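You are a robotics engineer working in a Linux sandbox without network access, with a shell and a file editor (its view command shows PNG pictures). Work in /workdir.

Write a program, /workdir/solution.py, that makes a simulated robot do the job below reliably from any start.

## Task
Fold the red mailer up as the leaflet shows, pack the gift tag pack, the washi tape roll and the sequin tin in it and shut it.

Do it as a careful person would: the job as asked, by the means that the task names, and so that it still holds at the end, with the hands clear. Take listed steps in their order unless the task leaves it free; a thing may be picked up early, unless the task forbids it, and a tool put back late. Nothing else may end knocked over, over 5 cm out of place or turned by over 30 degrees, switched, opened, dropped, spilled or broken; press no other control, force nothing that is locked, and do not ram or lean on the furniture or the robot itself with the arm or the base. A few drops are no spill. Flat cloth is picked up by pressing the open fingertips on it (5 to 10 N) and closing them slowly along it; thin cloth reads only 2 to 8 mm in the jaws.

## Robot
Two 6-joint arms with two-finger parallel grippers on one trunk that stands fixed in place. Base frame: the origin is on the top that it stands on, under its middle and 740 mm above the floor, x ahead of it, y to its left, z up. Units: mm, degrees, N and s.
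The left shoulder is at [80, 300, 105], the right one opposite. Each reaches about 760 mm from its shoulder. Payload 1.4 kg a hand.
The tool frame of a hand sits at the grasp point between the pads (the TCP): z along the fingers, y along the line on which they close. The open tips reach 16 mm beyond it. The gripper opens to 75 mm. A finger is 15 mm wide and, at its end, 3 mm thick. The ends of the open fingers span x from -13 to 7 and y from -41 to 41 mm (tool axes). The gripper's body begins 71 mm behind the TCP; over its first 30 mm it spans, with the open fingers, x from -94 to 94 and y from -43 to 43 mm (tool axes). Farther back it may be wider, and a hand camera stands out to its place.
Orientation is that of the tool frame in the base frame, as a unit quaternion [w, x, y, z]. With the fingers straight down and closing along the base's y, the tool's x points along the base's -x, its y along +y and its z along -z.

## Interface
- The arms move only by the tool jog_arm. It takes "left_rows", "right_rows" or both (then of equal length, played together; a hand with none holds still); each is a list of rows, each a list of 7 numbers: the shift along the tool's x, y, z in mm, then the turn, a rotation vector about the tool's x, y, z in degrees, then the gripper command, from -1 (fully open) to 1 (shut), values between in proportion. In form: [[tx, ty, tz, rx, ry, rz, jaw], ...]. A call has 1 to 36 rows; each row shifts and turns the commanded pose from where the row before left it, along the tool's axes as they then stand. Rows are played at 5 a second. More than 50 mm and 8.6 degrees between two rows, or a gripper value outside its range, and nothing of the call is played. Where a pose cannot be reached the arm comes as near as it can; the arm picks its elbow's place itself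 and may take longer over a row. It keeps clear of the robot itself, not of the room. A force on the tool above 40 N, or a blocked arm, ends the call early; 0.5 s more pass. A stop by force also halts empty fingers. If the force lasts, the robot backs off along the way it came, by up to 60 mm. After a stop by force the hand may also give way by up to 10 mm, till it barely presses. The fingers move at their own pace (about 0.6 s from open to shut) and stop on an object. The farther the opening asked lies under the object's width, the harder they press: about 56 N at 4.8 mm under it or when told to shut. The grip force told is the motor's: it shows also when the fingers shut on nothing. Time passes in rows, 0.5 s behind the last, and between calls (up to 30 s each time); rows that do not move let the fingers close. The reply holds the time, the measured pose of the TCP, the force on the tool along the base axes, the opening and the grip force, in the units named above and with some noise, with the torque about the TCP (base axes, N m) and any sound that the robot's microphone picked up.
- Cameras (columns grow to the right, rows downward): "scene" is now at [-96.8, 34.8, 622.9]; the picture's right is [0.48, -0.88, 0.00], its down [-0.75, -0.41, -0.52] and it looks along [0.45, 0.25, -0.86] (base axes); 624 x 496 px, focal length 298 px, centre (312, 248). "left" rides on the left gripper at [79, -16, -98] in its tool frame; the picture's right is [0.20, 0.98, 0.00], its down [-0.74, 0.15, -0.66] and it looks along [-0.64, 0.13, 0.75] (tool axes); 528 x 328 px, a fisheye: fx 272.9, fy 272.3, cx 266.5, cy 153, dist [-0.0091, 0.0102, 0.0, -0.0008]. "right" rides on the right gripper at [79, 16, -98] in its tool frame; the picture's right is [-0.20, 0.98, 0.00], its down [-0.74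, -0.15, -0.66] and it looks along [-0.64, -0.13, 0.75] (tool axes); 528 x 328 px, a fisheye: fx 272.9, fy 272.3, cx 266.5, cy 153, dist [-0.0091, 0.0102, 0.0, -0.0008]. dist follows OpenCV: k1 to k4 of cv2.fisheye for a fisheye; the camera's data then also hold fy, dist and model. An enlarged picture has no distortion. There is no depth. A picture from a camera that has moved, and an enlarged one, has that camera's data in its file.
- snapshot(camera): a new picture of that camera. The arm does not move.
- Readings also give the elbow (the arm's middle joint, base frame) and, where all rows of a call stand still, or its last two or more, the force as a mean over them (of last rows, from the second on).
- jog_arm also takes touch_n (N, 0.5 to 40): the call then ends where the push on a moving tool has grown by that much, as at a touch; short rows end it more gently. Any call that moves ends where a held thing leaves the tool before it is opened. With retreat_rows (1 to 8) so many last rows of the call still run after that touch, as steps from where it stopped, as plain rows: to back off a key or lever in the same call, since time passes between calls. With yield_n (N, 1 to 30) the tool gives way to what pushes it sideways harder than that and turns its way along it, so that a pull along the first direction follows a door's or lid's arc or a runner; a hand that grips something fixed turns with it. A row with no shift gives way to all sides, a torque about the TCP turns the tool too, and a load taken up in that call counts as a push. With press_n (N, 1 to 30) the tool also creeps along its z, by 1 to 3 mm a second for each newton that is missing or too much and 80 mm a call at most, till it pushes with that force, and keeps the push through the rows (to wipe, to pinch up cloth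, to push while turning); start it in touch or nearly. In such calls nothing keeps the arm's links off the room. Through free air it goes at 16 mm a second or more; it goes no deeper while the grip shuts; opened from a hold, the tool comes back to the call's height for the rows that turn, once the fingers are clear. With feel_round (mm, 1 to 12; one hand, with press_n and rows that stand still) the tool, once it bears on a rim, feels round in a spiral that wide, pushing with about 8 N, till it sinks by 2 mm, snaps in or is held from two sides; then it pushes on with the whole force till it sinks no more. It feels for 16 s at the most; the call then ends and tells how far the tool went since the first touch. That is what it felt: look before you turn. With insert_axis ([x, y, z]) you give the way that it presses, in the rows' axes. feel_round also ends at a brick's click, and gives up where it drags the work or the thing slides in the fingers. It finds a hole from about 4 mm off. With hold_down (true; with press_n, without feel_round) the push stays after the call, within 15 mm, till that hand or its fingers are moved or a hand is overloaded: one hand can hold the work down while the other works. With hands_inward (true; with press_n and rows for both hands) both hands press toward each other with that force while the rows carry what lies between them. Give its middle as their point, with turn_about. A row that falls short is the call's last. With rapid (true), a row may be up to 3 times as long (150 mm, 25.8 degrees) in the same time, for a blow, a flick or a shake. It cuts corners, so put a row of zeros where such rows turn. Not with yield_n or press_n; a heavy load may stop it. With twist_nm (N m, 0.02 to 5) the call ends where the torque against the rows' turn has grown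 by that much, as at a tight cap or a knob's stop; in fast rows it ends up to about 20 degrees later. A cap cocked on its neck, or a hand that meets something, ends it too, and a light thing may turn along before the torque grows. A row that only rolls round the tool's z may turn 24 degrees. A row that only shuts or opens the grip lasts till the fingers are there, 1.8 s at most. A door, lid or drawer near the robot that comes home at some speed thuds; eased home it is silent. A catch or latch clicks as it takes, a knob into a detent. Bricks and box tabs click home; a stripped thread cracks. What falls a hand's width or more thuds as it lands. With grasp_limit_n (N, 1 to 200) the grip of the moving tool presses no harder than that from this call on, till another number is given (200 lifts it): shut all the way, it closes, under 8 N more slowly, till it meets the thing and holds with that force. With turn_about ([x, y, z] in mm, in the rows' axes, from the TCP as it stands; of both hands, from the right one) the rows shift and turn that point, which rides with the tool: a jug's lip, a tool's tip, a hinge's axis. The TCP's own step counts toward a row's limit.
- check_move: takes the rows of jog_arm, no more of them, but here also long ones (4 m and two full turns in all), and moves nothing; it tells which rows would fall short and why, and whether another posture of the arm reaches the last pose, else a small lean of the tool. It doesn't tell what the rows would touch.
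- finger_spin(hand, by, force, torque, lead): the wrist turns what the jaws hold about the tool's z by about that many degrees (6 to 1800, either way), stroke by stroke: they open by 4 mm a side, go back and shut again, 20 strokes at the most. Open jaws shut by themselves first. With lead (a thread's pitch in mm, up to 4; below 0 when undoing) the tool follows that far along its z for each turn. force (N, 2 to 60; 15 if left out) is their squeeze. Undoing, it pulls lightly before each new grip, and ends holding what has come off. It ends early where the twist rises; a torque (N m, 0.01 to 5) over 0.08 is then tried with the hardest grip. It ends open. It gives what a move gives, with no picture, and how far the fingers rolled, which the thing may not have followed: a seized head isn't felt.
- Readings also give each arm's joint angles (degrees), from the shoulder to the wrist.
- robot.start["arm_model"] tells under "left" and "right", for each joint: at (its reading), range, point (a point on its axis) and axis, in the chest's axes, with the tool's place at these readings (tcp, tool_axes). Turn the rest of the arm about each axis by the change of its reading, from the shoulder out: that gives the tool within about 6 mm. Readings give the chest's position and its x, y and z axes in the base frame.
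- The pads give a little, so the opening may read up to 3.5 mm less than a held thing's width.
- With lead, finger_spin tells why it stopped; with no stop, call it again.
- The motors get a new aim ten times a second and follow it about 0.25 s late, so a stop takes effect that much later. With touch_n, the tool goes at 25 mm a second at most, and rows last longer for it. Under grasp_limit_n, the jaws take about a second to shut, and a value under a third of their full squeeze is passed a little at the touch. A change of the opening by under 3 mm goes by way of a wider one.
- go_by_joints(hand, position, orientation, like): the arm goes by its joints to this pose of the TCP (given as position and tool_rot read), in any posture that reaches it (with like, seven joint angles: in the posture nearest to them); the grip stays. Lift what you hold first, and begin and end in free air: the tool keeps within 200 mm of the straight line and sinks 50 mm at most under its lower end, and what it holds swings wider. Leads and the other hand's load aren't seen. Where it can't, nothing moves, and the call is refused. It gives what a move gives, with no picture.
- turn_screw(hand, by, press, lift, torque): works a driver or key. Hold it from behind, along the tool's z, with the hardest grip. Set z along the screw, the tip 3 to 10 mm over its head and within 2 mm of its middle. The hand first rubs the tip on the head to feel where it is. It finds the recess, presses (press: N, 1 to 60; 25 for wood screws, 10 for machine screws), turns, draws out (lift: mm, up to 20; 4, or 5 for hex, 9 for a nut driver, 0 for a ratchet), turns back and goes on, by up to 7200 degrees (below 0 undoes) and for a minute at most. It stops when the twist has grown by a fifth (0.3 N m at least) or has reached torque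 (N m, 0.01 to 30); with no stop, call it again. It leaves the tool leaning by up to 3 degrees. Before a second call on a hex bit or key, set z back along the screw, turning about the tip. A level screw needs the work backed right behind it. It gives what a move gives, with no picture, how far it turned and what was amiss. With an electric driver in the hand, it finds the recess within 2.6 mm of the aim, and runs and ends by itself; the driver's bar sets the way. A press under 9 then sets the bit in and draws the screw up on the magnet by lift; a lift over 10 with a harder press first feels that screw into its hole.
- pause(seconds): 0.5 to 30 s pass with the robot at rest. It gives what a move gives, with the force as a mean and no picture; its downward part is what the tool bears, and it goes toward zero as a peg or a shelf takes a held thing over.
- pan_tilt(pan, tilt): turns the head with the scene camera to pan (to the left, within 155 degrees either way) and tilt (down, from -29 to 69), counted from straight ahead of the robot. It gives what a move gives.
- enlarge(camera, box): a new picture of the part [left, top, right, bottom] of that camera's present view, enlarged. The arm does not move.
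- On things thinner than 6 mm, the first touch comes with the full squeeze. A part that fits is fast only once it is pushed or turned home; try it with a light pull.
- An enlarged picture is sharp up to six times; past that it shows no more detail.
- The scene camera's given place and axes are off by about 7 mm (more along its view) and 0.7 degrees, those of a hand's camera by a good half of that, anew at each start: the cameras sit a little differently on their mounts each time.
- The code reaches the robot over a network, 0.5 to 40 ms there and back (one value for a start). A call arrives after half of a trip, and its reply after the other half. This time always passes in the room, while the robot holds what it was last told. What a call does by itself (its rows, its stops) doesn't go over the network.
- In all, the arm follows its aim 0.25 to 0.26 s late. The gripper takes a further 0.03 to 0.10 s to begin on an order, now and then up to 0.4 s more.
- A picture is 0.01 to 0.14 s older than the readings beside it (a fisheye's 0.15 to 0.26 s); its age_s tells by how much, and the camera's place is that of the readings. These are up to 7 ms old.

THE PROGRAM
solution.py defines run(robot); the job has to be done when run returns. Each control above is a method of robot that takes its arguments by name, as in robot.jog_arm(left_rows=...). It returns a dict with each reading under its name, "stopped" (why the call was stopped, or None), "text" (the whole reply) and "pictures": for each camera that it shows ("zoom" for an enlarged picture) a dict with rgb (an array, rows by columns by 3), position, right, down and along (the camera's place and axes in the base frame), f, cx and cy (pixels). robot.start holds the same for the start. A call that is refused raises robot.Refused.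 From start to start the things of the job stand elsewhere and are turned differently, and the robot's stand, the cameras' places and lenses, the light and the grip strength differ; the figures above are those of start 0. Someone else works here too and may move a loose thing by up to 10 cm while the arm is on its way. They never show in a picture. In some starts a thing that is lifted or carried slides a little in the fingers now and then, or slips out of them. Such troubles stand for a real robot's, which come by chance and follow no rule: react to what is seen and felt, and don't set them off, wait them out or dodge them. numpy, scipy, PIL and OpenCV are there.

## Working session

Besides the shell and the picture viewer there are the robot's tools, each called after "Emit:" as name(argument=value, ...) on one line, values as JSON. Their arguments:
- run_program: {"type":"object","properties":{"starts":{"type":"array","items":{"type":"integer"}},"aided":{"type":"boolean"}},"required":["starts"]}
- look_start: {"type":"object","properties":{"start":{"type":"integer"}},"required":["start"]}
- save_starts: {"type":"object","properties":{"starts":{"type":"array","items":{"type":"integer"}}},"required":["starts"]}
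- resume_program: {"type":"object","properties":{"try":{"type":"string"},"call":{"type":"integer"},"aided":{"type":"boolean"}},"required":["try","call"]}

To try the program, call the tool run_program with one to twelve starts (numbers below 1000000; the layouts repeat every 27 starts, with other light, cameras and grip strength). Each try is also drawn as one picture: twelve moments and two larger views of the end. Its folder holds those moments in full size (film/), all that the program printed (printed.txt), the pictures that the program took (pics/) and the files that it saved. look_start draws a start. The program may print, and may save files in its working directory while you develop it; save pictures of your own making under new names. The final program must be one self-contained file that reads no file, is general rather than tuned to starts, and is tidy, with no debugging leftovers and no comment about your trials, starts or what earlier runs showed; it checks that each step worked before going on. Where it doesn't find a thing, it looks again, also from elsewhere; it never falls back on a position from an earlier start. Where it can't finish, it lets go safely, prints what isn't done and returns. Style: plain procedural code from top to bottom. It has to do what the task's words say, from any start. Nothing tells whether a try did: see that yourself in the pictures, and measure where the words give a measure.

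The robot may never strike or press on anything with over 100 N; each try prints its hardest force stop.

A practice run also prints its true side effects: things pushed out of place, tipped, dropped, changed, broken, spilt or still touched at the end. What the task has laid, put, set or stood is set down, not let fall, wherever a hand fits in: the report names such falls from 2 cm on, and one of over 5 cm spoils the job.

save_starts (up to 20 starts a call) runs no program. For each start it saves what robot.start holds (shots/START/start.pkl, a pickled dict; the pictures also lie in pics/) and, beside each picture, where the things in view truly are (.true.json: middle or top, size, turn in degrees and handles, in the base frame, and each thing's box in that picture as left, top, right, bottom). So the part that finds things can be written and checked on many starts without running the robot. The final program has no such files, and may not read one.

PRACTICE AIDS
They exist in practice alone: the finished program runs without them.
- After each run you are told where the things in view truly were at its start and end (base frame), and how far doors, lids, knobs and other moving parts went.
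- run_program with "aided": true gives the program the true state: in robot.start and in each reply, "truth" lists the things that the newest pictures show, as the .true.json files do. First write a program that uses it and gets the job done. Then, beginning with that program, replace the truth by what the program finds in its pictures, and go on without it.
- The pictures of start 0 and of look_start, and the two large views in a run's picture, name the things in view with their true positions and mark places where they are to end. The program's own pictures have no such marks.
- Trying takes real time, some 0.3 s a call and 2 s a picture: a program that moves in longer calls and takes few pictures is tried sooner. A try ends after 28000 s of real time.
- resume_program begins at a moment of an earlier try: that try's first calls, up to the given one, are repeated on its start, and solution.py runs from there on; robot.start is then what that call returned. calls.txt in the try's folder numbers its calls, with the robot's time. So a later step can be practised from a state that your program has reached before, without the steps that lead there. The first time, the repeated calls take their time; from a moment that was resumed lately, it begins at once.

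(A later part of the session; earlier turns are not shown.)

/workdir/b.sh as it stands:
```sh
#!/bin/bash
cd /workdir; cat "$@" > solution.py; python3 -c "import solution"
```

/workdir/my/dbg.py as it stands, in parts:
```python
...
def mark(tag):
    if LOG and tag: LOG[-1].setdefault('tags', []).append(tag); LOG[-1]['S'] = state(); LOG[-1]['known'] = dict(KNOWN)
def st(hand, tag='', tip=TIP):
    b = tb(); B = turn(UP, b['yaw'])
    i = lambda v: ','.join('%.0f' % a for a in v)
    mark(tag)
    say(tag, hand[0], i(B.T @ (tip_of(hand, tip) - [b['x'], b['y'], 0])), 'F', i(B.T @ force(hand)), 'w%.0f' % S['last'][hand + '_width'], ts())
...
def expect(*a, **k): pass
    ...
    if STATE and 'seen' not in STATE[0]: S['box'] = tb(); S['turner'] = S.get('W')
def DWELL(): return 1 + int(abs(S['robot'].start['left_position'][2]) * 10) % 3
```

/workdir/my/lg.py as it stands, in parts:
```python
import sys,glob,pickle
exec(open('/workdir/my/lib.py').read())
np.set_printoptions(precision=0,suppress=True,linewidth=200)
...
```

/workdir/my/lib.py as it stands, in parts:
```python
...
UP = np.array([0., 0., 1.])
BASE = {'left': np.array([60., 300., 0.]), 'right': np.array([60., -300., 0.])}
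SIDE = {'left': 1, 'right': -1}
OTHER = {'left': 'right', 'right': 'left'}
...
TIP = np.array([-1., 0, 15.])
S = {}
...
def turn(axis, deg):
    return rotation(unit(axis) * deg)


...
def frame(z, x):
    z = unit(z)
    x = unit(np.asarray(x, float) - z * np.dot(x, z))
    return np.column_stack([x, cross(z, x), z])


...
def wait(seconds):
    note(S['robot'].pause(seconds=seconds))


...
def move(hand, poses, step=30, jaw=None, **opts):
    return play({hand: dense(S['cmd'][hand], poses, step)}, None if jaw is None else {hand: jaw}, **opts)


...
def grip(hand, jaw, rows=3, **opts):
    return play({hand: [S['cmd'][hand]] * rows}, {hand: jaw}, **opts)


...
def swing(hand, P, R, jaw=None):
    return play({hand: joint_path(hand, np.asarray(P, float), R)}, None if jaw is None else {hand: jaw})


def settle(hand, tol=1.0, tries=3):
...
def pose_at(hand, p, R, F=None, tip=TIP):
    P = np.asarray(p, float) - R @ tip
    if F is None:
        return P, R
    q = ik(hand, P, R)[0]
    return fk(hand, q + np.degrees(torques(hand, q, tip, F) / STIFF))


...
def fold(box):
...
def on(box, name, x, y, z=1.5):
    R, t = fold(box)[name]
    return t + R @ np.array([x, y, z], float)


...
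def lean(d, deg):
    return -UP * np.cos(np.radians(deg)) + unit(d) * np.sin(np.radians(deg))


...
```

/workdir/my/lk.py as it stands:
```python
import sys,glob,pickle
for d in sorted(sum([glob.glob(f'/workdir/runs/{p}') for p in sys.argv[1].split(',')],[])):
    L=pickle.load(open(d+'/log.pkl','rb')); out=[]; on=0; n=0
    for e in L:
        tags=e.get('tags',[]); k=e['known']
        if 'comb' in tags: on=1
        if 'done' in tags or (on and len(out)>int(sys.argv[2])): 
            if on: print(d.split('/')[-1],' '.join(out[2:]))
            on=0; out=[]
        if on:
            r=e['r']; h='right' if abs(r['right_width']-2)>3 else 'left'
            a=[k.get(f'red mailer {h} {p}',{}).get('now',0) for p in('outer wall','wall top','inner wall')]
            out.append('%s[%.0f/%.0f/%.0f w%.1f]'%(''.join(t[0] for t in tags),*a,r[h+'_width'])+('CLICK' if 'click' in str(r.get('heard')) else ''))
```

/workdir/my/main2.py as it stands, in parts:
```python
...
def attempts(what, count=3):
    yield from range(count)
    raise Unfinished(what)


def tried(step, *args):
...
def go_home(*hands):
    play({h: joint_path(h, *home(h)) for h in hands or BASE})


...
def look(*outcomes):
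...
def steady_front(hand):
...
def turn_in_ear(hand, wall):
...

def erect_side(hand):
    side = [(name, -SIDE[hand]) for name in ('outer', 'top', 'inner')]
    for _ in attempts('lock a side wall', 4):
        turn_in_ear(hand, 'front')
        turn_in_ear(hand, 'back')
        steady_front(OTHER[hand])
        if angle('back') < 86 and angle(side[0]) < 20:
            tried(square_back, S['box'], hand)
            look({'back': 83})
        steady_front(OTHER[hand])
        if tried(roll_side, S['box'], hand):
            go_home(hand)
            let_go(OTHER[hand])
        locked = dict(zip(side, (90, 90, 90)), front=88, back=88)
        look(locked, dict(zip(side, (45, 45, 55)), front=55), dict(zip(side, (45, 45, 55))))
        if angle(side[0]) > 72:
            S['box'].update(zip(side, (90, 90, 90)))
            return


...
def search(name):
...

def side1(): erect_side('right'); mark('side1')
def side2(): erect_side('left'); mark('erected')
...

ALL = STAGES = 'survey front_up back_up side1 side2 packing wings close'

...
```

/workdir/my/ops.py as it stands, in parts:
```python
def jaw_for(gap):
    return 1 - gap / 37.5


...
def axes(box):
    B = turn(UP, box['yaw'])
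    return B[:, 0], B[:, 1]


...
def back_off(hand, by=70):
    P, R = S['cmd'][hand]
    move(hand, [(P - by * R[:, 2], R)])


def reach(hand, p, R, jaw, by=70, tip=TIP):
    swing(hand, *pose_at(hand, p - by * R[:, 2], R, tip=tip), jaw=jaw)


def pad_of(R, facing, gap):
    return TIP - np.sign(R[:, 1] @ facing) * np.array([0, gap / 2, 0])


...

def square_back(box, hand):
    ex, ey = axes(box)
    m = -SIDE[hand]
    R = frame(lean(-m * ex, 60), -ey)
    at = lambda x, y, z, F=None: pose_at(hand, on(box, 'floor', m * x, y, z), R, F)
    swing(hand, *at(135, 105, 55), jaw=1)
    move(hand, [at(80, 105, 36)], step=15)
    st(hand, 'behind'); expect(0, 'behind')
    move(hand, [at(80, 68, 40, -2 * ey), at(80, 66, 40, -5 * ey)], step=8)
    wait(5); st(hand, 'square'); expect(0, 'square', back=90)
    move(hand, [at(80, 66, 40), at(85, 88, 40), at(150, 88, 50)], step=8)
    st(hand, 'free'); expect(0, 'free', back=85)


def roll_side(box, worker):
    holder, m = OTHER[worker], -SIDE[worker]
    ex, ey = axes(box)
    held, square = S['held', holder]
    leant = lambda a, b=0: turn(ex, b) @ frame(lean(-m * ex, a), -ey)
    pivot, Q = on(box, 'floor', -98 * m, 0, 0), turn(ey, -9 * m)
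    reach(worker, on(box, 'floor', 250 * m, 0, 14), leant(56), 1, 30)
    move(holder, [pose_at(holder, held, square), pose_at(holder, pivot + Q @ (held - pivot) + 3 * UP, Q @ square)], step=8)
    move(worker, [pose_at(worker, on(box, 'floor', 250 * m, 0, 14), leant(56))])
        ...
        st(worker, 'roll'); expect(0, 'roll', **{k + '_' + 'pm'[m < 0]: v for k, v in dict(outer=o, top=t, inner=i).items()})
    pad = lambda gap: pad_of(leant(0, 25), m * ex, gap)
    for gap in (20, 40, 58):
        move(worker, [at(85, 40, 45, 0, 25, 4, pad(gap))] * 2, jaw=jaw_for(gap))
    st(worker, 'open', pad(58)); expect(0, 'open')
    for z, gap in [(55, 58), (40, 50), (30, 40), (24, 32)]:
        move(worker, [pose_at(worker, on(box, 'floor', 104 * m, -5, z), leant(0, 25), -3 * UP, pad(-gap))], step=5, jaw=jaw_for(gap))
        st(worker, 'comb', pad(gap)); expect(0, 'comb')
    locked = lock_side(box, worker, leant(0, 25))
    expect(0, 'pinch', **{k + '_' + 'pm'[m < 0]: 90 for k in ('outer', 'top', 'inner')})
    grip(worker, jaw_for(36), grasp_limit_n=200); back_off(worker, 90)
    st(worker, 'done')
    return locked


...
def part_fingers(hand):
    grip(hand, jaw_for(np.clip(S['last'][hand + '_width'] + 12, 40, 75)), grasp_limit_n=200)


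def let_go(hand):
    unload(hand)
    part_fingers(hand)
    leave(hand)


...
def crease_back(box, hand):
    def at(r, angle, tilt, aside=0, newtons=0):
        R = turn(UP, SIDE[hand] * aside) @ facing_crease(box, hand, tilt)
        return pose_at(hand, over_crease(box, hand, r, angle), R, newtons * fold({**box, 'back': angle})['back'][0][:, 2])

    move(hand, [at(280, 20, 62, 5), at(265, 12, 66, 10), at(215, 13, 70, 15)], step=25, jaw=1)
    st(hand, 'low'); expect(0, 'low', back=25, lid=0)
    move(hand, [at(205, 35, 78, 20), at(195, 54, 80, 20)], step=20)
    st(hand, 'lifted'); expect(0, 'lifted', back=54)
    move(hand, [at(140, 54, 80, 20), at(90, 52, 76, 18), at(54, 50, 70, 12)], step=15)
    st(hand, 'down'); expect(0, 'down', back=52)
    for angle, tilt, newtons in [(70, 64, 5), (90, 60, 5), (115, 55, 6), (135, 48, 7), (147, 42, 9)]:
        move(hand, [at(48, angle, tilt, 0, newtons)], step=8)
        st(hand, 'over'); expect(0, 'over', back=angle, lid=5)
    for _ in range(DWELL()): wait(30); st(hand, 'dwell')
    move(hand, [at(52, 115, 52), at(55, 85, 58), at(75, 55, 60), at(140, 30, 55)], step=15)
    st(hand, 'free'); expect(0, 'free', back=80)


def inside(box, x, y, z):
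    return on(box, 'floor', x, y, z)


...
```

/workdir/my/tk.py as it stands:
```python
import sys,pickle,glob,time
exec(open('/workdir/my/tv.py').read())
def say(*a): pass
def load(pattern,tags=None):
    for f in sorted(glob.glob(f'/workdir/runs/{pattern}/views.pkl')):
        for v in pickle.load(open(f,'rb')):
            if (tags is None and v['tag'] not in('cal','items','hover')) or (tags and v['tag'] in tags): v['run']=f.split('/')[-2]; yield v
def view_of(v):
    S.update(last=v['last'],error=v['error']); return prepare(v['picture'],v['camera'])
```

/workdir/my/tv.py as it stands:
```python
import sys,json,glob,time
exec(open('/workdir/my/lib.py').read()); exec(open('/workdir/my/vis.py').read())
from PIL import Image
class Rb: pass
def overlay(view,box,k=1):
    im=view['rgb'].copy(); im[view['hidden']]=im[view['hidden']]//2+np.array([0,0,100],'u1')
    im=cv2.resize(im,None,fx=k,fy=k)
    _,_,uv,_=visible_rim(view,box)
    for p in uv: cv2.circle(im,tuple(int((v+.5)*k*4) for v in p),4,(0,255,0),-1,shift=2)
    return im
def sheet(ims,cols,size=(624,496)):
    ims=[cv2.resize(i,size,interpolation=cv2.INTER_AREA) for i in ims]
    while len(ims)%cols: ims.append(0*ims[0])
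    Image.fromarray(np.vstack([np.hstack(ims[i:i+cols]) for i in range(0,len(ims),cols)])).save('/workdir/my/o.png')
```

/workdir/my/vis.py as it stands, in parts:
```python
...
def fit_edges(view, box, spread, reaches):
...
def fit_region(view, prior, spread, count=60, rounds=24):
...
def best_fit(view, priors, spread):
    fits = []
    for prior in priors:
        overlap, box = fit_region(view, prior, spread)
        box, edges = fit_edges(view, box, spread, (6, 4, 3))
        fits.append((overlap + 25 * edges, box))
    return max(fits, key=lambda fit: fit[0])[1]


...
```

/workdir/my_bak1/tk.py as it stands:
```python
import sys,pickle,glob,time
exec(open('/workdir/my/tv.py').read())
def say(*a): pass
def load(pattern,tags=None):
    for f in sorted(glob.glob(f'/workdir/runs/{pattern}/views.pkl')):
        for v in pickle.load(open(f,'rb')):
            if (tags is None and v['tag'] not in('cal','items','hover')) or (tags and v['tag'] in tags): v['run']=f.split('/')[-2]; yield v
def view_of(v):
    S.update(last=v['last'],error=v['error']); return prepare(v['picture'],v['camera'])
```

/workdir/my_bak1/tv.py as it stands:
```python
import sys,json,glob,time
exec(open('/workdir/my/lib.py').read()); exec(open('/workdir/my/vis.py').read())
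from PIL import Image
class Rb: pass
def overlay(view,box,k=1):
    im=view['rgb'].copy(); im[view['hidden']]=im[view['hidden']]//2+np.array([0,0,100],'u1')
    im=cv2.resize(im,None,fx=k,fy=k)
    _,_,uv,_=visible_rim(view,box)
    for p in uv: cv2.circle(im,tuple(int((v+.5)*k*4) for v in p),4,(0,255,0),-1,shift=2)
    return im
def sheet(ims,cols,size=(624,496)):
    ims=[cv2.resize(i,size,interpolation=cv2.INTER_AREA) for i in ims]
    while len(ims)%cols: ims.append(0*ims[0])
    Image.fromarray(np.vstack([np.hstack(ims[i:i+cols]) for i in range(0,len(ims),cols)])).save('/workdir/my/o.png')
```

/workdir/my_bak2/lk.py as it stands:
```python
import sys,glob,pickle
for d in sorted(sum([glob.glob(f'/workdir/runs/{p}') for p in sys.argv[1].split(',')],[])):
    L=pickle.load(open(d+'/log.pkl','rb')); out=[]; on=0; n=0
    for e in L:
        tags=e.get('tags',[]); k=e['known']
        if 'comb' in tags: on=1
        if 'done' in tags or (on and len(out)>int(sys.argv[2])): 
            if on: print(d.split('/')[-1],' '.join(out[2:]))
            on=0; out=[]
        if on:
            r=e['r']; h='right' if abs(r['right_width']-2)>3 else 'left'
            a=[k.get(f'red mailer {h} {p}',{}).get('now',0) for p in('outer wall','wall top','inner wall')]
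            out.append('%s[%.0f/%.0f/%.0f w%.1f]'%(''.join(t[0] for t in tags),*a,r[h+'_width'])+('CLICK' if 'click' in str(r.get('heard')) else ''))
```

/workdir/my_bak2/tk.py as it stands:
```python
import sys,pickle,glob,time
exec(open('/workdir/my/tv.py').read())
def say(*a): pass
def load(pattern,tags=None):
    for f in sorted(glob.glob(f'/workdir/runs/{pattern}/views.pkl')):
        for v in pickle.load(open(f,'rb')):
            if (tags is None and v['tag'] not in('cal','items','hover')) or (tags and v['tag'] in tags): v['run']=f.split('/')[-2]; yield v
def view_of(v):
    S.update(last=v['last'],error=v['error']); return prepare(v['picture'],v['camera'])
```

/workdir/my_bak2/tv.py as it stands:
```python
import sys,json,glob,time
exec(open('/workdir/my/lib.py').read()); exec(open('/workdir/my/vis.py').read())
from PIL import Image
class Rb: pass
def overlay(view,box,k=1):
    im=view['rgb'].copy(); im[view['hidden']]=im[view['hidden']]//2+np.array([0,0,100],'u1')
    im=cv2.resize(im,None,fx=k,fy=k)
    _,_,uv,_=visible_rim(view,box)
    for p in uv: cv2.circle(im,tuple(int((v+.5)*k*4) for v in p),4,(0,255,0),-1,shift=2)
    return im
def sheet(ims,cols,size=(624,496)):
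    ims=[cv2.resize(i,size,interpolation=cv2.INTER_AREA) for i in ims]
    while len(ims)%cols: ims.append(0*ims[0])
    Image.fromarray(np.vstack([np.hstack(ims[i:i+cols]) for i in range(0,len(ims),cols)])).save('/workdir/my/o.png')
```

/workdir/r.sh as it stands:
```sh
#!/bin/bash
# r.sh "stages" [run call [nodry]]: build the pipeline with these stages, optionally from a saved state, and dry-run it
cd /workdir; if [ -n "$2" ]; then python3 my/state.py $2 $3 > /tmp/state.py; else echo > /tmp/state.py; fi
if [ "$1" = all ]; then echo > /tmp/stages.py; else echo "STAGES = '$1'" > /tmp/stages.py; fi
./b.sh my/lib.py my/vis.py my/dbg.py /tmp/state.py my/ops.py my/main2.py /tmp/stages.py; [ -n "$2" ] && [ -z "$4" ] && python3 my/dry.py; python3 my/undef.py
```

```bash
cd /workdir && cat > my/e25.py <<'E'
exec(open('/workdir/my/tk.py').read())
for v in load('077_start*',['turn_in_ear','steady_front']):
    view=view_of(v); t=v['truth']; e=v['est']
    m=1 if abs(t.get(('inner',1),0))<30 else -1
    ear=('front ear',m)
    if abs(t.get(('outer',m),0))>10 or t['front']<75 or (m<0 and t['inner',1]<80) or abs(t['back ear',m])>30: continue
    b={**e,ear:0,'front':83}; sp={'x':8,'y':8,'yaw':3,'back':3,ear:15}; o=[]
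    for prior in [{**b,ear:97},b]:
        s,bb=fit_region(view,prior,sp); bb,ed=fit_edges(view,bb,sp,(6,4,3)); o.append((s,ed,bb[ear]))
    print(v['run'][9:],round(t[ear]),'%.0f %d %.0f'%(o[0][0]-o[1][0],o[0][1]-o[1][1],o[0][2]),end=' | ')
E
time python3 my/e25.py
```

```text
0 0 5 -30 97 | 0 95 6 23 97 | 1 0 -5 -30 101 | 1 96 7 15 98 | 10 0 -2 -22 97 | 10 0 -1 -21 96 | 10 99 4 25 101 | 10 99 -0 10 101 | 10 100 1 14 102 | 11 0 3 -23 97 | 11 0 -1 -22 97 | 11 0 -3 -33 96 | 13 0 3 -29 94 | 13 97 0 -6 99 | 13 99 14 1 100 | 14 0 -11 -27 96 | 14 0 4 -31 98 | 14 97 7 11 99 | 14 101 5 11 102 | 2 0 -6 -31 97 | 2 99 6 23 101 | 2 0 11 -27 101 | 2 93 2 2 96 | 3 0 7 -35 98 | 3 0 -1 -31 94 | 3 98 1 8 100 | 3 100 -2 6 102 | 4 0 -1 -25 95 | 4 0 20 -40 98 | 4 0 -3 -28 95 | 5 1 7 -37 97 | 5 97 -3 18 99 | 5 97 5 10 99 | 5 101 14 16 102 | 6 0 5 -30 96 | 6 96 -8 31 98 | 6 0 1 -23 96 | 6 96 1 19 98 | 9 0 7 -25 99 | 9 97 -6 -5 99 | 9 101 -4 8 102 | 
real	0m18.889s
user	0m18.714s
sys	0m0.207s
```

```bash
cd /workdir && python3 my/lk.py '077_start[26],077_start9,077_start1[34]' 9 | cut -c1-260 | awk '!seen[$1]++ || $1 ~ /start[26]$/'; for s in 0 2 6 9 13; do grep -E '^(squeeze|drag) ' runs/077_start$s/lines.txt | head -4 | cut -c1-100; done
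```

```text
077_start13 c[90/62/76 w40.3] c[90/59/91 w32.5] [89/60/92 w31.9] s[90/61/119 w8.4] [90/60/119 w9.0] d[90/62/118 w9.0] e[90/61/113 w14.3] [90/58/114 w14.3]
077_start14 c[88/66/79 w40.0] c[89/66/90 w32.4] [89/66/90 w32.0] s[90/67/113 w8.6] [90/67/113 w9.0] d[90/68/112 w9.4] e[90/66/109 w15.1] [90/65/110 w14.0]
077_start2 c[90/83/60 w40.2] c[89/87/67 w35.4] [89/88/69 w29.8] s[90/67/113 w8.3] [90/67/112 w9.1] d[90/81/99 w9.3]CLICK [90/80/99 w36.2]
077_start2 c[90/99/41 w40.2] c[90/99/54 w32.3] [90/98/54 w32.5] s[90/68/112 w8.5] [90/68/112 w9.1] d[90/83/98 w9.4]CLICK [90/83/97 w35.5]
077_start6 c[90/86/54 w40.2] c[89/91/63 w32.4] [89/91/64 w31.6] s[90/68/112 w8.4] [90/68/112 w9.2] d[90/82/98 w9.5]CLICK [90/81/98 w36.5]
077_start6 c[90/99/42 w40.2] c[90/99/58 w28.9] [90/98/55 w32.1] s[90/69/111 w8.4] [90/69/111 w9.2] d[90/82/98 w9.5]CLICK [90/82/98 w36.5]
077_start9 c[90/72/70 w40.3] c[89/72/85 w29.7] [89/72/83 w32.0] s[90/68/112 w8.2] [90/67/112 w9.2] d[90/70/110 w9.2] e[90/68/108 w14.5] [90/64/109 w14.5]
squeeze r 94,-5,25 F -1,0,0 w8 (270,2,271) F90 B83
drag r 93,-3,14 F 2,-2,9 w9 (270,2,271) F91 B83
squeeze r 93,-4,27 F 1,-0,2 w8 (270,2,271) F91 B83
drag r 93,-1,15 F 2,-2,8 w9 (270,2,271) F91 B83
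squeeze r 95,-3,24 F -1,0,1 w8 (271,6,271) F91 B84
drag r 94,0,13 F -0,-2,8 w9 (271,6,271) F91 B84
squeeze l -94,-13,29 F -1,-1,0 w8 (277,-2,270) F89 B91
drag l -94,-12,17 F -1,-1,9 w9 (278,-2,270) F89 B91
squeeze r 94,-4,28 F 0,0,2 w8 (275,2,271) F91 B84
drag r 94,0,17 F 1,-2,9 w10 (275,2,271) F91 B84
squeeze l -96,-10,28 F 1,-1,1 w8 (272,-11,270) F89 B91
drag l -96,-9,18 F -1,-1,10 w10 (273,-11,270) F89 B91
squeeze r 95,-6,25 F 0,0,2 w8 (278,4,271) F91 B83
drag r 94,-4,14 F 0,-1,7 w9 (278,4,271) F91 B83
squeeze r 94,-7,29 F 1,-1,2 w8 (278,4,271) F91 B83
drag r 94,-4,14 F 1,-1,8 w9 (278,4,271) F91 B83
squeeze r 95,-1,32 F 0,-0,2 w8 (272,3,269) F91 B82
drag r 94,1,20 F 2,-1,8 w9 (272,3,269) F91 B82
squeeze r 94,-2,34 F -1,-0,3 w8 (272,3,269) F91 B82
drag r 94,-2,33 F 3,-4,20 w8 (272,3,269) F91 B82
```

```bash
cd /workdir && sed -n 1,95p my/geo.py | cut -c1-220
```

```text
import sys;sys.path.insert(0,'/workdir/my')
from lib import *
from PIL import Image
def hand_solids(hand,gap):
    out={}
    for s in (1,-1):
        g=gap/2
        out['fing%+d'%s]=np.array([(x,s*(g+t*k),z) for x,z,t in [(5,15,2.5),(-7,15,2.5),(5,-15,7),(-37,-15,7),(5,-70,24),(-95,-70,24),(-95,-57,20)] for k in (0,1)],float)
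    bx=lambda a,b:np.array([(x,y,z) for x in (a[0],b[0]) for y in (a[1],b[1]) for z in (a[2],b[2])],float)
    out['rack']=bx((-95,-gap/2-32,-85),(5,gap/2+32,-68))
    out['body']=bx((-95,-47,-100),(5,47,-72))
    t=np.linspace(0,2*np.pi,9)[:-1]
    out['motor']=np.array([(-44+31*np.cos(a),31*np.sin(a),z) for a in t for z in (-100,-195)])
    cy=-16 if hand=='left' else 16
    out['cam']=np.array([(79+a,cy+b,-98+c) for a,c in [(17,0),(-17,0),(0,17),(0,-17)] for b in (-13,13)],float)
    out['stalk']=np.array([(x,y+b,z+c) for x,y,z in [(-15,0,-118),(70,cy,-100)] for b in (-5,5) for c in (-5,5)],float)
    return out
def fill(V,n=5):
    t=np.linspace(0,1,n+1)[1:-1,None,None]
    i,j=np.triu_indices(len(V),1)
    return np.vstack([V,(V[i]*(1-t)+V[j]*t).reshape(-1,3)])
def links(hand,P,R):
    az,sh,el,wr,side,roll=np.radians(ik(hand,P,R)[0])
    r=np.array([np.cos(az),np.sin(az),0]); along=lambda a:r*np.sin(a)+UP*np.cos(a)
    s=BASE[hand]+20*r+105*UP; e=s+264*along(sh); j=e+252.2*along(sh+el-np.radians(13.76)); w=j+74*along(sh+el+wr)
    x0=along(sh+el+wr+np.pi/2)
    cam=P+R@[79,-16 if hand=='left' else 16,-98]
    return dict(base=(BASE[hand],BASE[hand]+105*UP,45),upper=(s,e,35),fore=(e,j,35),wrist=(j,w,35),m5=(w,w-55*x0,30),motor=(w,w+80*R[:,2],32),body=(P+R@[-75,0,-72],P+R@[-15,0,-72],45),fing=(P+R@[-30,0,-50],P+R@[0,0,10],2
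def segd(a,b):
    t=np.linspace(0,1,12)[:,None]; A=a[0]+(a[1]-a[0])*t; d=b[1]-b[0]
    s=np.clip((A-b[0])@d/max(d@d,1e-9),0,1)[:,None]
    return np.linalg.norm(A-b[0]-s*d,axis=1).min()-a[2]-b[2]
POLE=(np.array([-10,0,0.]),np.array([-70,0,600.]),25)
def poly_dist(pts,name,placed):
    R,t=placed[name]; L=(pts-t)@R; V=PANELS[name][3][:,:2]
    e=np.roll(V,-1,0)-V; d=L[:,None,:2]-V
    s=np.clip((d*e).sum(2)/(e*e).sum(1),0,1); dist=np.linalg.norm(d-s[...,None]*e,axis=2).min(1)
    cr=e[:,0]*d[...,1]-e[:,1]*d[...,0]; ins=(cr>=0).all(1)|(cr<=0).all(1)
    return np.hypot(np.where(ins,0,dist),L[:,2]-1.5)-1.5
def selfclear(poses):
    L={h:links(h,*poses[h]) for h in poses}; c={}
    for h in L:
        for a in ['body','fing','cam','motor','stalk']:
            for b in ['base','upper']: c[h[0]+'.'+a+'-'+b]=segd(L[h][a],L[h][b])
        for a in L[h]: c[h[0]+'.'+a+'-pole']=segd(L[h][a],POLE)
    if len(L)==2:
        for a in L['left']:
            for b in L['right']: c['l.'+a+'-r.'+b]=segd(L['left'][a],L['right'][b])
    k=min(c,key=c.get); return k,round(c[k])
def report(poses,gaps,box=None,lim=12,tag=''):
    out=[tag]
    for h,(P,R) in poses.items():
        q,sl=ik(h,P,R); out.append(f'{h[0]} q={np.round(q).astype(int)} sl={sl:.0f}')
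        pts={k:P+fill(V,8)@R.T for k,V in hand_solids(h,gaps[h]).items()}
        for k,(a,b,r) in links(h,P,R).items():
            if k in('fore','wrist','m5'): pts[k]=(np.linspace(a,b,12)[:,None]+r*np.vstack([np.eye(3),-np.eye(3)])).reshape(-1,3)
        near=[f'{k}/table {p[:,2].min():.0f}' for k,p in pts.items() if p[:,2].min()<lim and not k.startswith('fing')]
        if box:
            pl=fold(box)
            for k,p in pts.items():
                for n in PANELS:
                    d=poly_dist(p,n,pl).min()
                    if d<lim and (pl[n][0][2,2]<0.999 or not k.startswith('fing')): near.append(f"{k}/{n if isinstance(n,str) else n[0]+'%+d'%n[1]} {d:.0f}")
        out.append(', '.join(near))
    out.append('self %s %d'%selfclear(poses)); print(' | '.join(out))
def draw(poses,gaps,box,views=((60,25),(150,25),(90,89)),scale=0.9,size=(440,400),centre=None):
    from scipy.spatial import ConvexHull
    ims=[]; C=np.array([box['x'],box['y'],70.]) if centre is None else centre
    polys=[]
    pl=fold(box)
    for n,(R,t) in pl.items():
        V=PANELS[n][3]@R.T+t; m=V.mean(0)
        for a,b in zip(V,np.roll(V,-1,0)):
            ab=(a+b)/2
            for tri in ([m,(m+a)/2,(m+ab)/2],[m,(m+b)/2,(m+ab)/2],[(m+a)/2,a,ab,(m+ab)/2],[(m+b)/2,b,ab,(m+ab)/2]): polys.append((np.array(tri),(230,70,60),R[:,2]))
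    for h,(P,R) in poses.items():
        so=[P+V@R.T for V in hand_solids(h,gaps[h]).values()]
        for k,(a,b,r) in links(h,P,R).items():
            if k in('base','upper','fore','wrist','m5'): so.append((np.array([a,b])[:,None]+0.8*r*np.vstack([np.eye(3),-np.eye(3)])).reshape(-1,3))
        for V in so:
            H=ConvexHull(V,qhull_options='QJ')
            for s,e in zip(H.simplices,H.equations): polys.append((V[s],(110,140,230) if h=='left' else (110,200,120),e[:3]))
    for az,el in views:
        v=turn(UP,az)@np.array([np.cos(np.radians(el)),0,np.sin(np.radians(el))]); r=unit(np.cross(UP,v)); u=np.cross(v,r)
        im=np.full((size[1],size[0],3),245,'u1'); zb=np.full(size[::-1],-1e9)
        for V,col,n in polys:
            p=np.stack([size[0]/2+scale*(V-C)@r,size[1]/2-scale*(V-C)@u],1); dep=(V-C)@v
            x0,y0=np.maximum(np.floor(p.min(0)).astype(int),0); x1,y1=np.minimum(np.ceil(p.max(0)).astype(int)+1,size)
            if x1<=x0 or y1<=y0 or abs(n@v)<0.02: continue
            m=np.zeros((y1-y0,x1-x0),'u1'); cv2.fillConvexPoly(m,np.round((p-[x0,y0])*16).astype('i4'),1,shift=4)
            Y,X=np.mgrid[y0:y1,x0:x1]; d=dep[0]-((X-p[0,0])*(n@r)-(Y-p[0,1])*(n@u))/scale/(n@v)
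            k=(m>0)&(d>zb[y0:y1,x0:x1]); zb[y0:y1,x0:x1][k]=d[k]; im[y0:y1,x0:x1][k]=np.array(col)*(0.45+0.55*abs(n@unit(v+0.6*UP+0.3*r)))
        ims.append(im)
    return np.hstack(ims)
def show(ims): Image.fromarray(np.vstack(ims)).save('/workdir/my/o.png')
```

```bash
cd /workdir && cat > my/sub.py <<'E'
def sub(f,a,b,n=1):
    s=open(f).read(); assert s.count(a)>=1,(f,a); assert n==0 or s.count(a)==n,(f,a,s.count(a)); open(f,'w').write(s.replace(a,b))
def redef(f,name,new):
    import re
    s=open(f).read(); m=re.search(r'^def %s\(.*?(?=^\S|\Z)'%name,s[0:],re.S|re.M)
    i=s.index('def %s('%name) if s.startswith('def %s('%name) else s.index('\ndef %s('%name)+1
    m=re.search(r'\n(?=[^\s)\]])',s[i+5:]); j=i+5+m.end() if m else len(s)
    open(f,'w').write(s[:i]+(new.strip('\n')+'\n\n\n' if new.strip() else '')+s[j:])
V,O,M,L,D='/workdir/my/vis.py','/workdir/my/ops.py','/workdir/my/main2.py','/workdir/my/lib.py','/workdir/my/dbg.py'
E
python3 - <<'E'
exec(open('/workdir/my/sub.py').read())
sub(V,"fits.append((overlap + 25 * edges, box))","fits.append((overlap + 25 * edges + 300 * (prior is priors[0]), box))")
redef(O,'roll_side','''
def sideways(box, hand, tilt, forward=0):
    ex, ey = axes(box)
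    return turn(ex, forward) @ frame(lean(SIDE[hand] * ex, tilt), -ey)


def upright_front(box, hand):
    ex, ey = axes(box)
    p, R = S['held', hand]
    p, R = S['held', hand] = p + 3 * ey, turn(ex, -8) @ R
    move(hand, [pose_at(hand, p, R), pose_at(hand, p, R, -14 * UP)], step=8)
    st(hand, 'upright'); expect(0, 'upright', front=90)


def roll_side(box, hand):
    holder, m = OTHER[hand], -SIDE[hand]
    held, square = S['held', holder]
    pivot, Q = inside(box, -98 * m, 0, 0), turn(axes(box)[1], -9 * m)
    below = lambda x: pose_at(hand, inside(box, x * m, 0, 14), sideways(box, hand, 56))
    reach(hand, inside(box, 250 * m, 0, 14), sideways(box, hand, 56), 1, 30)
    move(holder, [pose_at(holder, held, square), pose_at(holder, pivot + Q @ (held - pivot) + 3 * UP, Q @ square)], step=8)
    move(hand, [below(250)])
    settle(hand, tries=1)
    st(hand, 'tilted')
    move(hand, [below(208)], step=10)
    st(hand, 'under'); expect(0, 'under')
    upright_front(box, holder)

    def at(o, t, i, tilt, forward, newtons, tip=TIP):
        shape = {**box, ('outer', m): o, ('top', m): t, ('inner', m): i}
        return pose_at(hand, on(shape, ('inner', m), 208 * m, -5, 0), sideways(box, hand, tilt, forward), newtons * fold(shape)['inner', m][0][:, 2], tip)

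    for shapes in [[(20, 3, 5, 56, 0, 1), (40, 5, 10, 52, 0, 1)], [(62, 8, 12, 45, 5, 2), (82, 12, 18, 35, 12, 2)], [(85, 25, 30, 20, 20, 3), (85, 40, 45, 5, 25, 4)]]:
        move(hand, [at(*s) for s in shapes], step=8)
        o, t, i = shapes[-1][:3]
        st(hand, 'roll'); expect(0, 'roll', **{k + '_' + 'pm'[m < 0]: v for k, v in dict(outer=o, top=t, inner=i).items()})
    for gap in (20, 40, 58):
        move(hand, [at(85, 40, 45, 0, 25, 4, pad_of(sideways(box, hand, 0, 25), m * axes(box)[0], gap))] * 2, jaw=jaw_for(gap))
    st(hand, 'open'); expect(0, 'open')


def catch_side(box, hand):
    m = -SIDE[hand]
    out, start = m * axes(box)[0], box['outer', m]
    upright_front(box, OTHER[hand])

    def at(angle, off, newtons=0):
        R = sideways(box, hand, np.clip(98 - angle, 0, 58), np.clip(angle - 55, 0, 25))
        p = on({**box, ('outer', m): angle}, ('outer', m), 148 * m, -5, 0)
        return pose_at(hand, p + off * out, R, -newtons * out, pad_of(R, -out, 72))

    swing(hand, *at(start, 60), jaw=jaw_for(72))
    move(hand, [at(start, 20)], step=15)
    settle(hand, tries=1)
    st(hand, 'by'); expect(0, 'by')
    for angle in np.linspace(start, 88, 4)[1:]:
        move(hand, [at(angle, 0, 2)], step=8)
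        st(hand, 'catch'); expect(0, 'catch', **{'outer_' + 'pm'[m < 0]: angle})


def comb_side(box, hand):
    m, R = -SIDE[hand], sideways(box, hand, 0, 25)
    for z, gap in [(55, 58), (40, 50), (30, 40), (24, 32)]:
        move(hand, [pose_at(hand, inside(box, 104 * m, -5, z), R, -3 * UP, pad_of(R, -m * axes(box)[0], gap))], step=5, jaw=jaw_for(gap))
        st(hand, 'comb'); expect(0, 'comb')
''')
redef(O,'lock_side','''
def lock_side(box, hand):
    at = lambda z: pose_at(hand, inside(box, -94 * SIDE[hand], -5, z), sideways(box, hand, 0, 25))
    clicks = S['clicks']
    for newtons in (6, 3, 12):
        move(hand, [at(24)], step=6)
        for _ in range(7):
            squeezed = grip(hand, 1, 3, grasp_limit_n=200)[hand + '_width']; st(hand, 'squeeze')
            if squeezed <= 11.5:
                break
            grip(hand, 1, 3, grasp_limit_n=5)
        if squeezed < 6 and not DRY:
            break
        grip(hand, 1, 3, grasp_limit_n=newtons)
        move(hand, [at(0)], step=3); st(hand, 'drag')
        grip(hand, jaw_for(14)); st(hand, 'eased')
        if DRY or S['clicks'] > clicks:
            break
        move(hand, [at(36)], step=8)
    expect(0, 'pinch', **{k + '_' + 'pm'[SIDE[hand] > 0]: 90 for k in ('outer', 'top', 'inner')})
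    grip(hand, jaw_for(36 if S['clicks'] > clicks else 70), grasp_limit_n=200)
    back_off(hand, 90)
    st(hand, 'done')
''')
redef(M,'erect_side','''
def build_side(hand):
    box = S['box']
    (roll_side if angle(('outer', -SIDE[hand])) < 15 else catch_side)(box, hand)
    comb_side(box, hand)
    lock_side(box, hand)
    go_home(hand)
    let_go(OTHER[hand])


def erect_side(hand):
    side = [(name, -SIDE[hand]) for name in ('outer', 'top', 'inner')]
    for attempt in attempts('lock a side wall', 4):
        steady_front(OTHER[hand])
        if angle('back') < 86:
            tried(square_back, S['box'], hand, 30 if attempt else 5)
            look({'back': 86})
        steady_front(OTHER[hand])
        tried(build_side, hand)
        curled = dict(zip(side, (48, 42, 64)))
        look(dict(zip(side, (90, 90, 90)), front=85, back=88), {**curled, 'front': 55}, curled)
        if angle(side[0]) > 75:
            S['box'].update(zip(side, (90, 90, 90)))
            return
''')
sub(O,"def square_back(box, hand):","def square_back(box, hand, seconds):")
sub(O,"wait(5); st(hand, 'square')","wait(seconds); st(hand, 'square')")
sub(M,"def side1(): erect_side('right'); mark('side1')","""def ears():
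    for hand in BASE:
        if ('held', hand) in S:
            go_home(OTHER[hand])
            let_go(hand)
            look({'front': 50})
        turn_in_ear(hand, 'front')
        turn_in_ear(hand, 'back')
    mark('ears')


def side1(): erect_side('right'); mark('side1')""")
sub(M,"back_up side1","back_up ears side1")
sub(O,"(135, 48, 7), (147, 42, 9)]:","(135, 48, 7), (147, 42, 9)] + [(156, 38, 12)] * (VARIANT() % 2):")
sub(O,"for _ in range(DWELL()):","for _ in range(1 + VARIANT() // 2):")
sub(D,"def DWELL(): return 1 + int(abs(S['robot'].start['left_position'][2]) * 10) % 3","def VARIANT(): return int(abs(S['robot'].start['left_position'][2]) * 10) % 4")
sub(O,"    grip(hand, jaw_for(np.clip(S['last'][hand + '_width'] + 12, 40, 75)), grasp_limit_n=200)\n","    grip(hand, jaw_for(np.clip(S['last'][hand + '_width'] + 12, 40, 75)), grasp_limit_n=200); expect(0, 'parted', **({'front': 50} if abs(S['box'].get(('inner', 1), 0)) < 45 and S['box'].get('front', 0) > 70 else {}))\n")
E
python3 my/state.py 077_start2 | grep -o "[0-9]* [^;]*\(benched\|calibrated\|sideways\|packed\|erected\)[^;]*"; python3 - <<'E'
import pickle
for s in range(27):
    r=pickle.load(open(f'/workdir/shots/{s}/start.pkl','rb')); print(s,int(abs(r['left_position'][2])*10)%4,end='; ')
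E
```

```text
 63 calibrated
 93 L:turn_blank sideways
 173 L:turn_blank benched
 300 L:erect_side erected
 379 packed
0 1; 1 0; 2 1; 3 2; 4 1; 5 3; 6 1; 7 3; 8 2; 9 2; 10 3; 11 2; 12 2; 13 1; 14 0; 15 1; 16 2; 17 0; 18 1; 19 1; 20 1; 21 2; 22 3; 23 3; 24 0; 25 0; 26 1; 
```

```bash
cd /workdir && ./r.sh "ears side1 side2" 077_start2 173 | cut -c1-200; V=1 python3 my/dry.py | grep -E "^(astride|held|upright)" | cut -c1-330
```

```text
!! line roll_side:988<build_side:1580<tried:1412 self l.body-r.body 7
!! ['play', 'swing', 'reach', 'hold_wall'] right sweeps ('top', 1) 12 row 18
done
calls 116 rows 648
astride | l q=[  0 -15 114  65   0   0] sl=23 |  | r q=[ 56  -8 136  25  17 -30] sl=39 |  | self l.cam-upper 74
held | l q=[  0 -15 114  65   0   0] sl=23 |  | r q=[ 58 -10 137  22  11 -31] sl=38 | fing+1/front -1, fing-1/front -1 | self l.cam-upper 74
astride | l q=[-57  -9 136  25 -17  29] sl=39 |  | r q=[  0 -15 114  65   0   0] sl=23 |  | self r.cam-upper 74
held | l q=[-58 -10 137  22 -11  31] sl=38 | fing+1/front -1, fing-1/front -1 | r q=[  0 -15 114  65   0   0] sl=23 |  | self r.cam-upper 74
upright | l q=[-53  -6 132  27 -19  33] sl=43 | fing+1/front -1, fing-1/front -1 | r q=[-13  18 128  52  54 -22] sl=34 |  | self r.cam-upper 62
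astride | l q=[  0 -15 114  65   0   0] sl=23 |  | r q=[ 57  -9 136  25  17 -29] sl=39 |  | self l.cam-upper 74
held | l q=[  0 -15 114  65   0   0] sl=23 |  | r q=[ 58 -10 137  22  11 -31] sl=38 | fing+1/front -1, fing-1/front -1 | self l.cam-upper 74
upright | l q=[ 13  18 128  52 -54  22] sl=34 |  | r q=[ 53  -6 132  27  19 -33] sl=43 | fing+1/front -1, fing-1/front -1 | self l.cam-upper 62
```

```bash
cd /workdir && ./r.sh all
```

```text
(no output)
```

Emit:
run_program(starts=[15,16,17,18,19,20,21,22,23,24,25,26], aided=true)

```text
start 15: the program ran to its end; ended at 842 s after 458 calls; force stops 0; side effects: none; picture: runs/078_start15/film.png
truly, at the start (base frame, mm): red mailer middle [305.0, 146.0, 2.0], turned 103.0 degrees; gift tag pack middle [156.0, 425.0, 14.0], turned 172.0 degrees; red mailer inside top [301.0, 146.0, 3.0], turned 103.0 degrees; washi tape roll middle [174.0, 513.0, 14.0], turned 169.0 degrees; sequin tin middle [191.0, 602.0, 14.0], turned 169.0 degrees; red mailer right front ear middle [367.0, 287.0, 2.0], turned to -0.0 degrees (shut 90.0, open 0.0); red mailer right outer wall middle [274.0, 274.0, 2.0], turned to 0.0 degrees (shut 90.0, open 0.0); red mailer front wall middle [396.0, 168.0, 2.0], turned to 0.0 degrees (shut 90.0, open 0.0); red mailer right wall top middle [266.0, 309.0, 2.0], turned to 0.0 degrees (shut 90.0, open 0.0); red mailer right inner wall middle [258.0, 343.0, 2.0], turned to 0.0 degrees (shut 90.0, open 0.0); red mailer right back ear middle [186.0, 244.0, 2.0], turned to 0.0 degrees (shut 90.0, open 0.0); red mailer left front ear middle [423.0, 49.0, 2.0], turned to -0.0 degrees (shut 90.0, open 0.0); red mailer back wall middle [213.0, 125.0, 2.0], turned to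 -0.0 degrees (shut 90.0, open 0.0); red mailer left inner wall middle [352.0, -50.0, 2.0], turned to 0.0 degrees (shut 90.0, open 0.0); red mailer left outer wall middle [335.0, 19.0, 2.0], turned to 0.0 degrees (shut 90.0, open 0.0); red mailer left wall top middle [343.0, -16.0, 2.0], turned to 0.0 degrees (shut 90.0, open 0.0)
truly, at the end (base frame, mm): red mailer middle [277.0, 0.0, 2.0], turned -89.0 degrees; gift tag pack middle [156.0, 425.0, 14.0], turned 172.0 degrees; red mailer inside top [281.0, 0.0, 3.0], turned -89.0 degrees; washi tape roll middle [174.0, 513.0, 14.0], turned 169.0 degrees; sequin tin middle [191.0, 602.0, 14.0], turned 169.0 degrees; red mailer right lid wing middle [349.0, -110.0, 127.0], turned to -0.1 degrees (shut 90.0, open 0.0); red mailer left lid wing middle [345.0, 113.0, 127.0], turned to 0.1 degrees (shut 90.0, open 0.0); red mailer right wall top middle [278.0, -95.0, 67.0], turned to 83.1 degrees (shut 90.0, open 0.0); red mailer left wall top middle [275.0, 96.0, 67.0], turned to 83.3 degrees (shut 90.0, open 0.0); red mailer right outer wall middle [278.0, -98.0, 34.0], turned to 89.6 degrees (shut 90.0, open 0.0); red mailer left outer wall middle [275.0, 99.0, 34.0], turned to 89.6 degrees (shut 90.0, open 0.0); red mailer right back ear middle [314.0, -94.0, 35.0], turned to 89.5 degrees (shut 90.0, open 0.0); red mailer left back ear middle [311.0, 96.0, 35.0], turned to 89.5 degrees (shut 90.0, open 0.0); red mailer right inner wall middle [278.0, -91.0, 35.0], turned to 96.2 degrees (shut 90.0, open 0.0); red mailer left inner wall middle [275.0, 92.0, 35.0], turned to 96.0 degrees (shut 90.0, open 0.0); red mailer right front ear middle [244.0, -95.0, 33.0], turned to 89.5 degrees (shut 90.0, open 0.0)
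truly, parts that move: red mailer right front ear turns from 90 (shut) to 0 (open) degrees: -0 at the start, -0 to 169.3 on the way, 89.5 at the end; red mailer right outer wall turns from 90 (shut) to 0 (open) degrees: 0 at the start, 0 to 90.6 on the way, 89.6 at the end; red mailer front wall turns from 90 (shut) to 0 (open) degrees: 0 at the start, 0 to 90.8 on the way, 89.7 at the end; red mailer right wall top turns from 90 (shut) to 0 (open) degrees: 0 at the start, -0.1 to 98.1 on the way, 83.1 at the end; red mailer right inner wall turns from 90 (shut) to 0 (open) degrees: 0 at the start, 0 to 111.9 on the way, 96.2 at the end; red mailer right back ear turns from 90 (shut) to 0 (open) degrees: 0 at the start, -16.6 to 136.9 on the way, 89.5 at the end; red mailer left front ear turns from 90 (shut) to 0 (open) degrees: -0 at the start, -0 to 168 on the way, 89.5 at the end; red mailer back wall turns from 90 (shut) to 0 (open) degrees: -0 at the start, -0.1 to 146.9 on the way, 85.9 at the end
NOT DONE pack the gift tag pack

start 16: the program ran to its end; ended at 982 s after 505 calls; force stops 0; side effects: none; picture: runs/078_start16/film.png
truly, at the start (base frame, mm): red mailer middle [312.0, 201.0, 2.0], turned 103.0 degrees; gift tag pack middle [-1.0, 624.0, 14.0], turned 86.0 degrees; red mailer inside top [308.0, 200.0, 3.0], turned 103.0 degrees; washi tape roll middle [88.0, 612.0, 14.0], turned 83.0 degrees; sequin tin middle [178.0, 601.0, 14.0], turned 83.0 degrees; red mailer right front ear middle [374.0, 342.0, 2.0], turned to -0.0 degrees (shut 90.0, open 0.0); red mailer front wall middle [404.0, 223.0, 2.0], turned to 0.0 degrees (shut 90.0, open 0.0); red mailer right outer wall middle [282.0, 328.0, 2.0], turned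 to 0.0 degrees (shut 90.0, open 0.0); red mailer right wall top middle [274.0, 363.0, 2.0], turned to 0.0 degrees (shut 90.0, open 0.0); red mailer right inner wall middle [266.0, 398.0, 2.0], turned to 0.0 degrees (shut 90.0, open 0.0); red mailer left front ear middle [431.0, 103.0, 2.0], turned to -0.0 degrees (shut 90.0, open 0.0); red mailer right back ear middle [194.0, 299.0, 2.0], turned to 0.0 degrees (shut 90.0, open 0.0); red mailer back wall middle [221.0, 179.0, 2.0], turned to -0.0 degrees (shut 90.0, open 0.0); red mailer left outer wall middle [343.0, 74.0, 2.0], turned to 0.0 degrees (shut 90.0, open 0.0); red mailer left wall top middle [351.0, 39.0, 2.0], turned to 0.0 degrees (shut 90.0, open 0.0); red mailer left back ear middle [250.0, 60.0, 2.0], turned to 0.0 degrees (shut 90.0, open 0.0)
truly, at the end (base frame, mm): red mailer middle [272.0, -13.0, 2.0], turned -113.0 degrees; sequin tin middle [229.0, -35.0, 11.0], turned -10.0 degrees; red mailer right wall top middle [234.0, -100.0, 67.0], turned to 82.1 degrees (shut 90.0, open 0.0); red mailer right outer wall middle [233.0, -103.0, 34.0], turned to 89.6 degrees (shut 90.0, open 0.0); red mailer right inner wall middle [235.0, -97.0, 35.0], turned to 97.2 degrees (shut 90.0, open 0.0); red mailer left front ear middle [275.0, 89.0, 35.0], turned to 89.8 degrees (shut 90.0, open 0.0); red mailer right lid wing middle [238.0, -92.0, 40.0], turned to 92.4 degrees (shut 90.0, open 0.0); red mailer left wall top middle [309.0, 75.0, 67.0], turned to 82.7 degrees (shut 90.0, open 0.0); red mailer left outer wall middle [310.0, 78.0, 34.0], turned to 89.6 degrees (shut 90.0, open 0.0); red mailer left inner wall middle [308.0, 71.0, 35.0], turned to 96.6 degrees (shut 90.0, open 0.0); red mailer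 right front ear middle [200.0, -85.0, 35.0], turned to 89.6 degrees (shut 90.0, open 0.0); red mailer left lid wing middle [306.0, 66.0, 40.0], turned to 92.5 degrees (shut 90.0, open 0.0); red mailer back wall middle [327.0, -37.0, 34.0], turned to 91.2 degrees (shut 90.0, open 0.0); red mailer lid middle [272.0, -13.0, 64.0], turned to 91.0 degrees (shut 90.0, open 0.0); red mailer front wall middle [212.0, 13.0, 34.0], turned to 83.9 degrees (shut 90.0, open 0.0); red mailer tuck flap middle [217.0, 11.0, 33.0], turned to 88.5 degrees (shut 90.0, open 0.0)
truly, parts that move: red mailer right front ear turns from 90 (shut) to 0 (open) degrees: -0 at the start, -0 to 166 on the way, 89.6 at the end; red mailer front wall turns from 90 (shut) to 0 (open) degrees: 0 at the start, 0 to 91.1 on the way, 83.9 at the end; red mailer right outer wall turns from 90 (shut) to 0 (open) degrees: 0 at the start, 0 to 90.6 on the way, 89.6 at the end; red mailer right wall top turns from 90 (shut) to 0 (open) degrees: 0 at the start, 0 to 96.5 on the way, 82.1 at the end; red mailer right inner wall turns from 90 (shut) to 0 (open) degrees: 0 at the start, 0 to 112.4 on the way, 97.2 at the end; red mailer left front ear turns from 90 (shut) to 0 (open) degrees: -0 at the start, -0 to 165.1 on the way, 89.8 at the end; red mailer right back ear turns from 90 (shut) to 0 (open) degrees: 0 at the start, -13.6 to 151.8 on the way, 89.6 at the end; red mailer back wall turns from 90 (shut) to 0 (open) degrees: -0 at the start, -0.9 to 141.4 on the way, 91.2 at the end
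done

start 17: the program ran to its end; ended at 1047 s after 546 calls; force stops 0; side effects: none; picture: runs/078_start17/film.png
truly, at the start (base frame, mm): red mailer middle [291.0, 175.0, 2.0], turned 115.0 degrees; gift tag pack middle [59.0, 684.0, 14.0], turned 35.0 degrees; red mailer inside top [287.0, 174.0, 3.0], turned 115.0 degrees; washi tape roll middle [106.0, 608.0, 14.0], turned 32.0 degrees; sequin tin middle [154.0, 532.0, 14.0], turned 32.0 degrees; red mailer right front ear middle [323.0, 326.0, 2.0], turned to -0.0 degrees (shut 90.0, open 0.0); red mailer front wall middle [376.0, 215.0, 2.0], turned to 0.0 degrees (shut 90.0, open 0.0); red mailer right outer wall middle [235.0, 294.0, 2.0], turned to 0.0 degrees (shut 90.0, open 0.0); red mailer right wall top middle [220.0, 326.0, 2.0], turned to 0.0 degrees (shut 90.0, open 0.0); red mailer left front ear middle [427.0, 104.0, 2.0], turned to -0.0 degrees (shut 90.0, open 0.0); red mailer right inner wall middle [205.0, 358.0, 2.0], turned to 0.0 degrees (shut 90.0, open 0.0); red mailer left outer wall middle [347.0, 57.0, 2.0], turned to 0.0 degrees (shut 90.0, open 0.0); red mailer right back ear middle [155.0, 247.0, 2.0], turned to 0.0 degrees (shut 90.0, open 0.0); red mailer back wall middle [206.0, 135.0, 2.0], turned to -0.0 degrees (shut 90.0, open 0.0); red mailer left wall top middle [362.0, 24.0, 2.0], turned to 0.0 degrees (shut 90.0, open 0.0); red mailer left inner wall middle [377.0, -8.0, 2.0], turned to 0.0 degrees (shut 90.0, open 0.0)
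truly, at the end (base frame, mm): red mailer middle [283.0, -8.0, 2.0], turned -93.0 degrees; gift tag pack middle [59.0, 684.0, 14.0], turned 35.0 degrees; red mailer inside top [287.0, -8.0, 3.0], turned -93.0 degrees; washi tape roll middle [106.0, 608.0, 14.0], turned 32.0 degrees; red mailer right inner wall middle [276.0, -152.0, 80.0], turned to 60.2 degrees (shut 90.0, open 0.0); red mailer right wall top middle [276.0, -158.0, 46.0], turned to 4.5 degrees (shut 90.0, open 0.0); red mailer left inner wall middle [293.0, 194.0, 2.0], turned to 0.0 degrees (shut 90.0, open 0.0); red mailer right lid wing middle [356.0, -117.0, 127.0], turned to 42.0 degrees (shut 90.0, open 0.0); red mailer left wall top middle [291.0, 159.0, 2.0], turned to 0.1 degrees (shut 90.0, open 0.0); red mailer right outer wall middle [277.0, -131.0, 23.0], turned to 40.6 degrees (shut 90.0, open 0.0); red mailer right back ear middle [321.0, -107.0, 39.0], turned to 84.9 degrees (shut 90.0, open 0.0); red mailer left outer wall middle [290.0, 123.0, 2.0], turned to 0.2 degrees (shut 90.0, open 0.0); red mailer right front ear middle [221.0, -100.0, 43.0], turned to 90.3 degrees (shut 90.0, open 0.0); red mailer left lid wing middle [383.0, 98.0, 123.0], turned to 0.2 degrees (shut 90.0, open 0.0); red mailer left front ear middle [230.0, 91.0, 43.0], turned to 87.2 degrees (shut 90.0, open 0.0); red mailer left back ear middle [331.0, 87.0, 39.0], turned to 86.2 degrees (shut 90.0, open 0.0)
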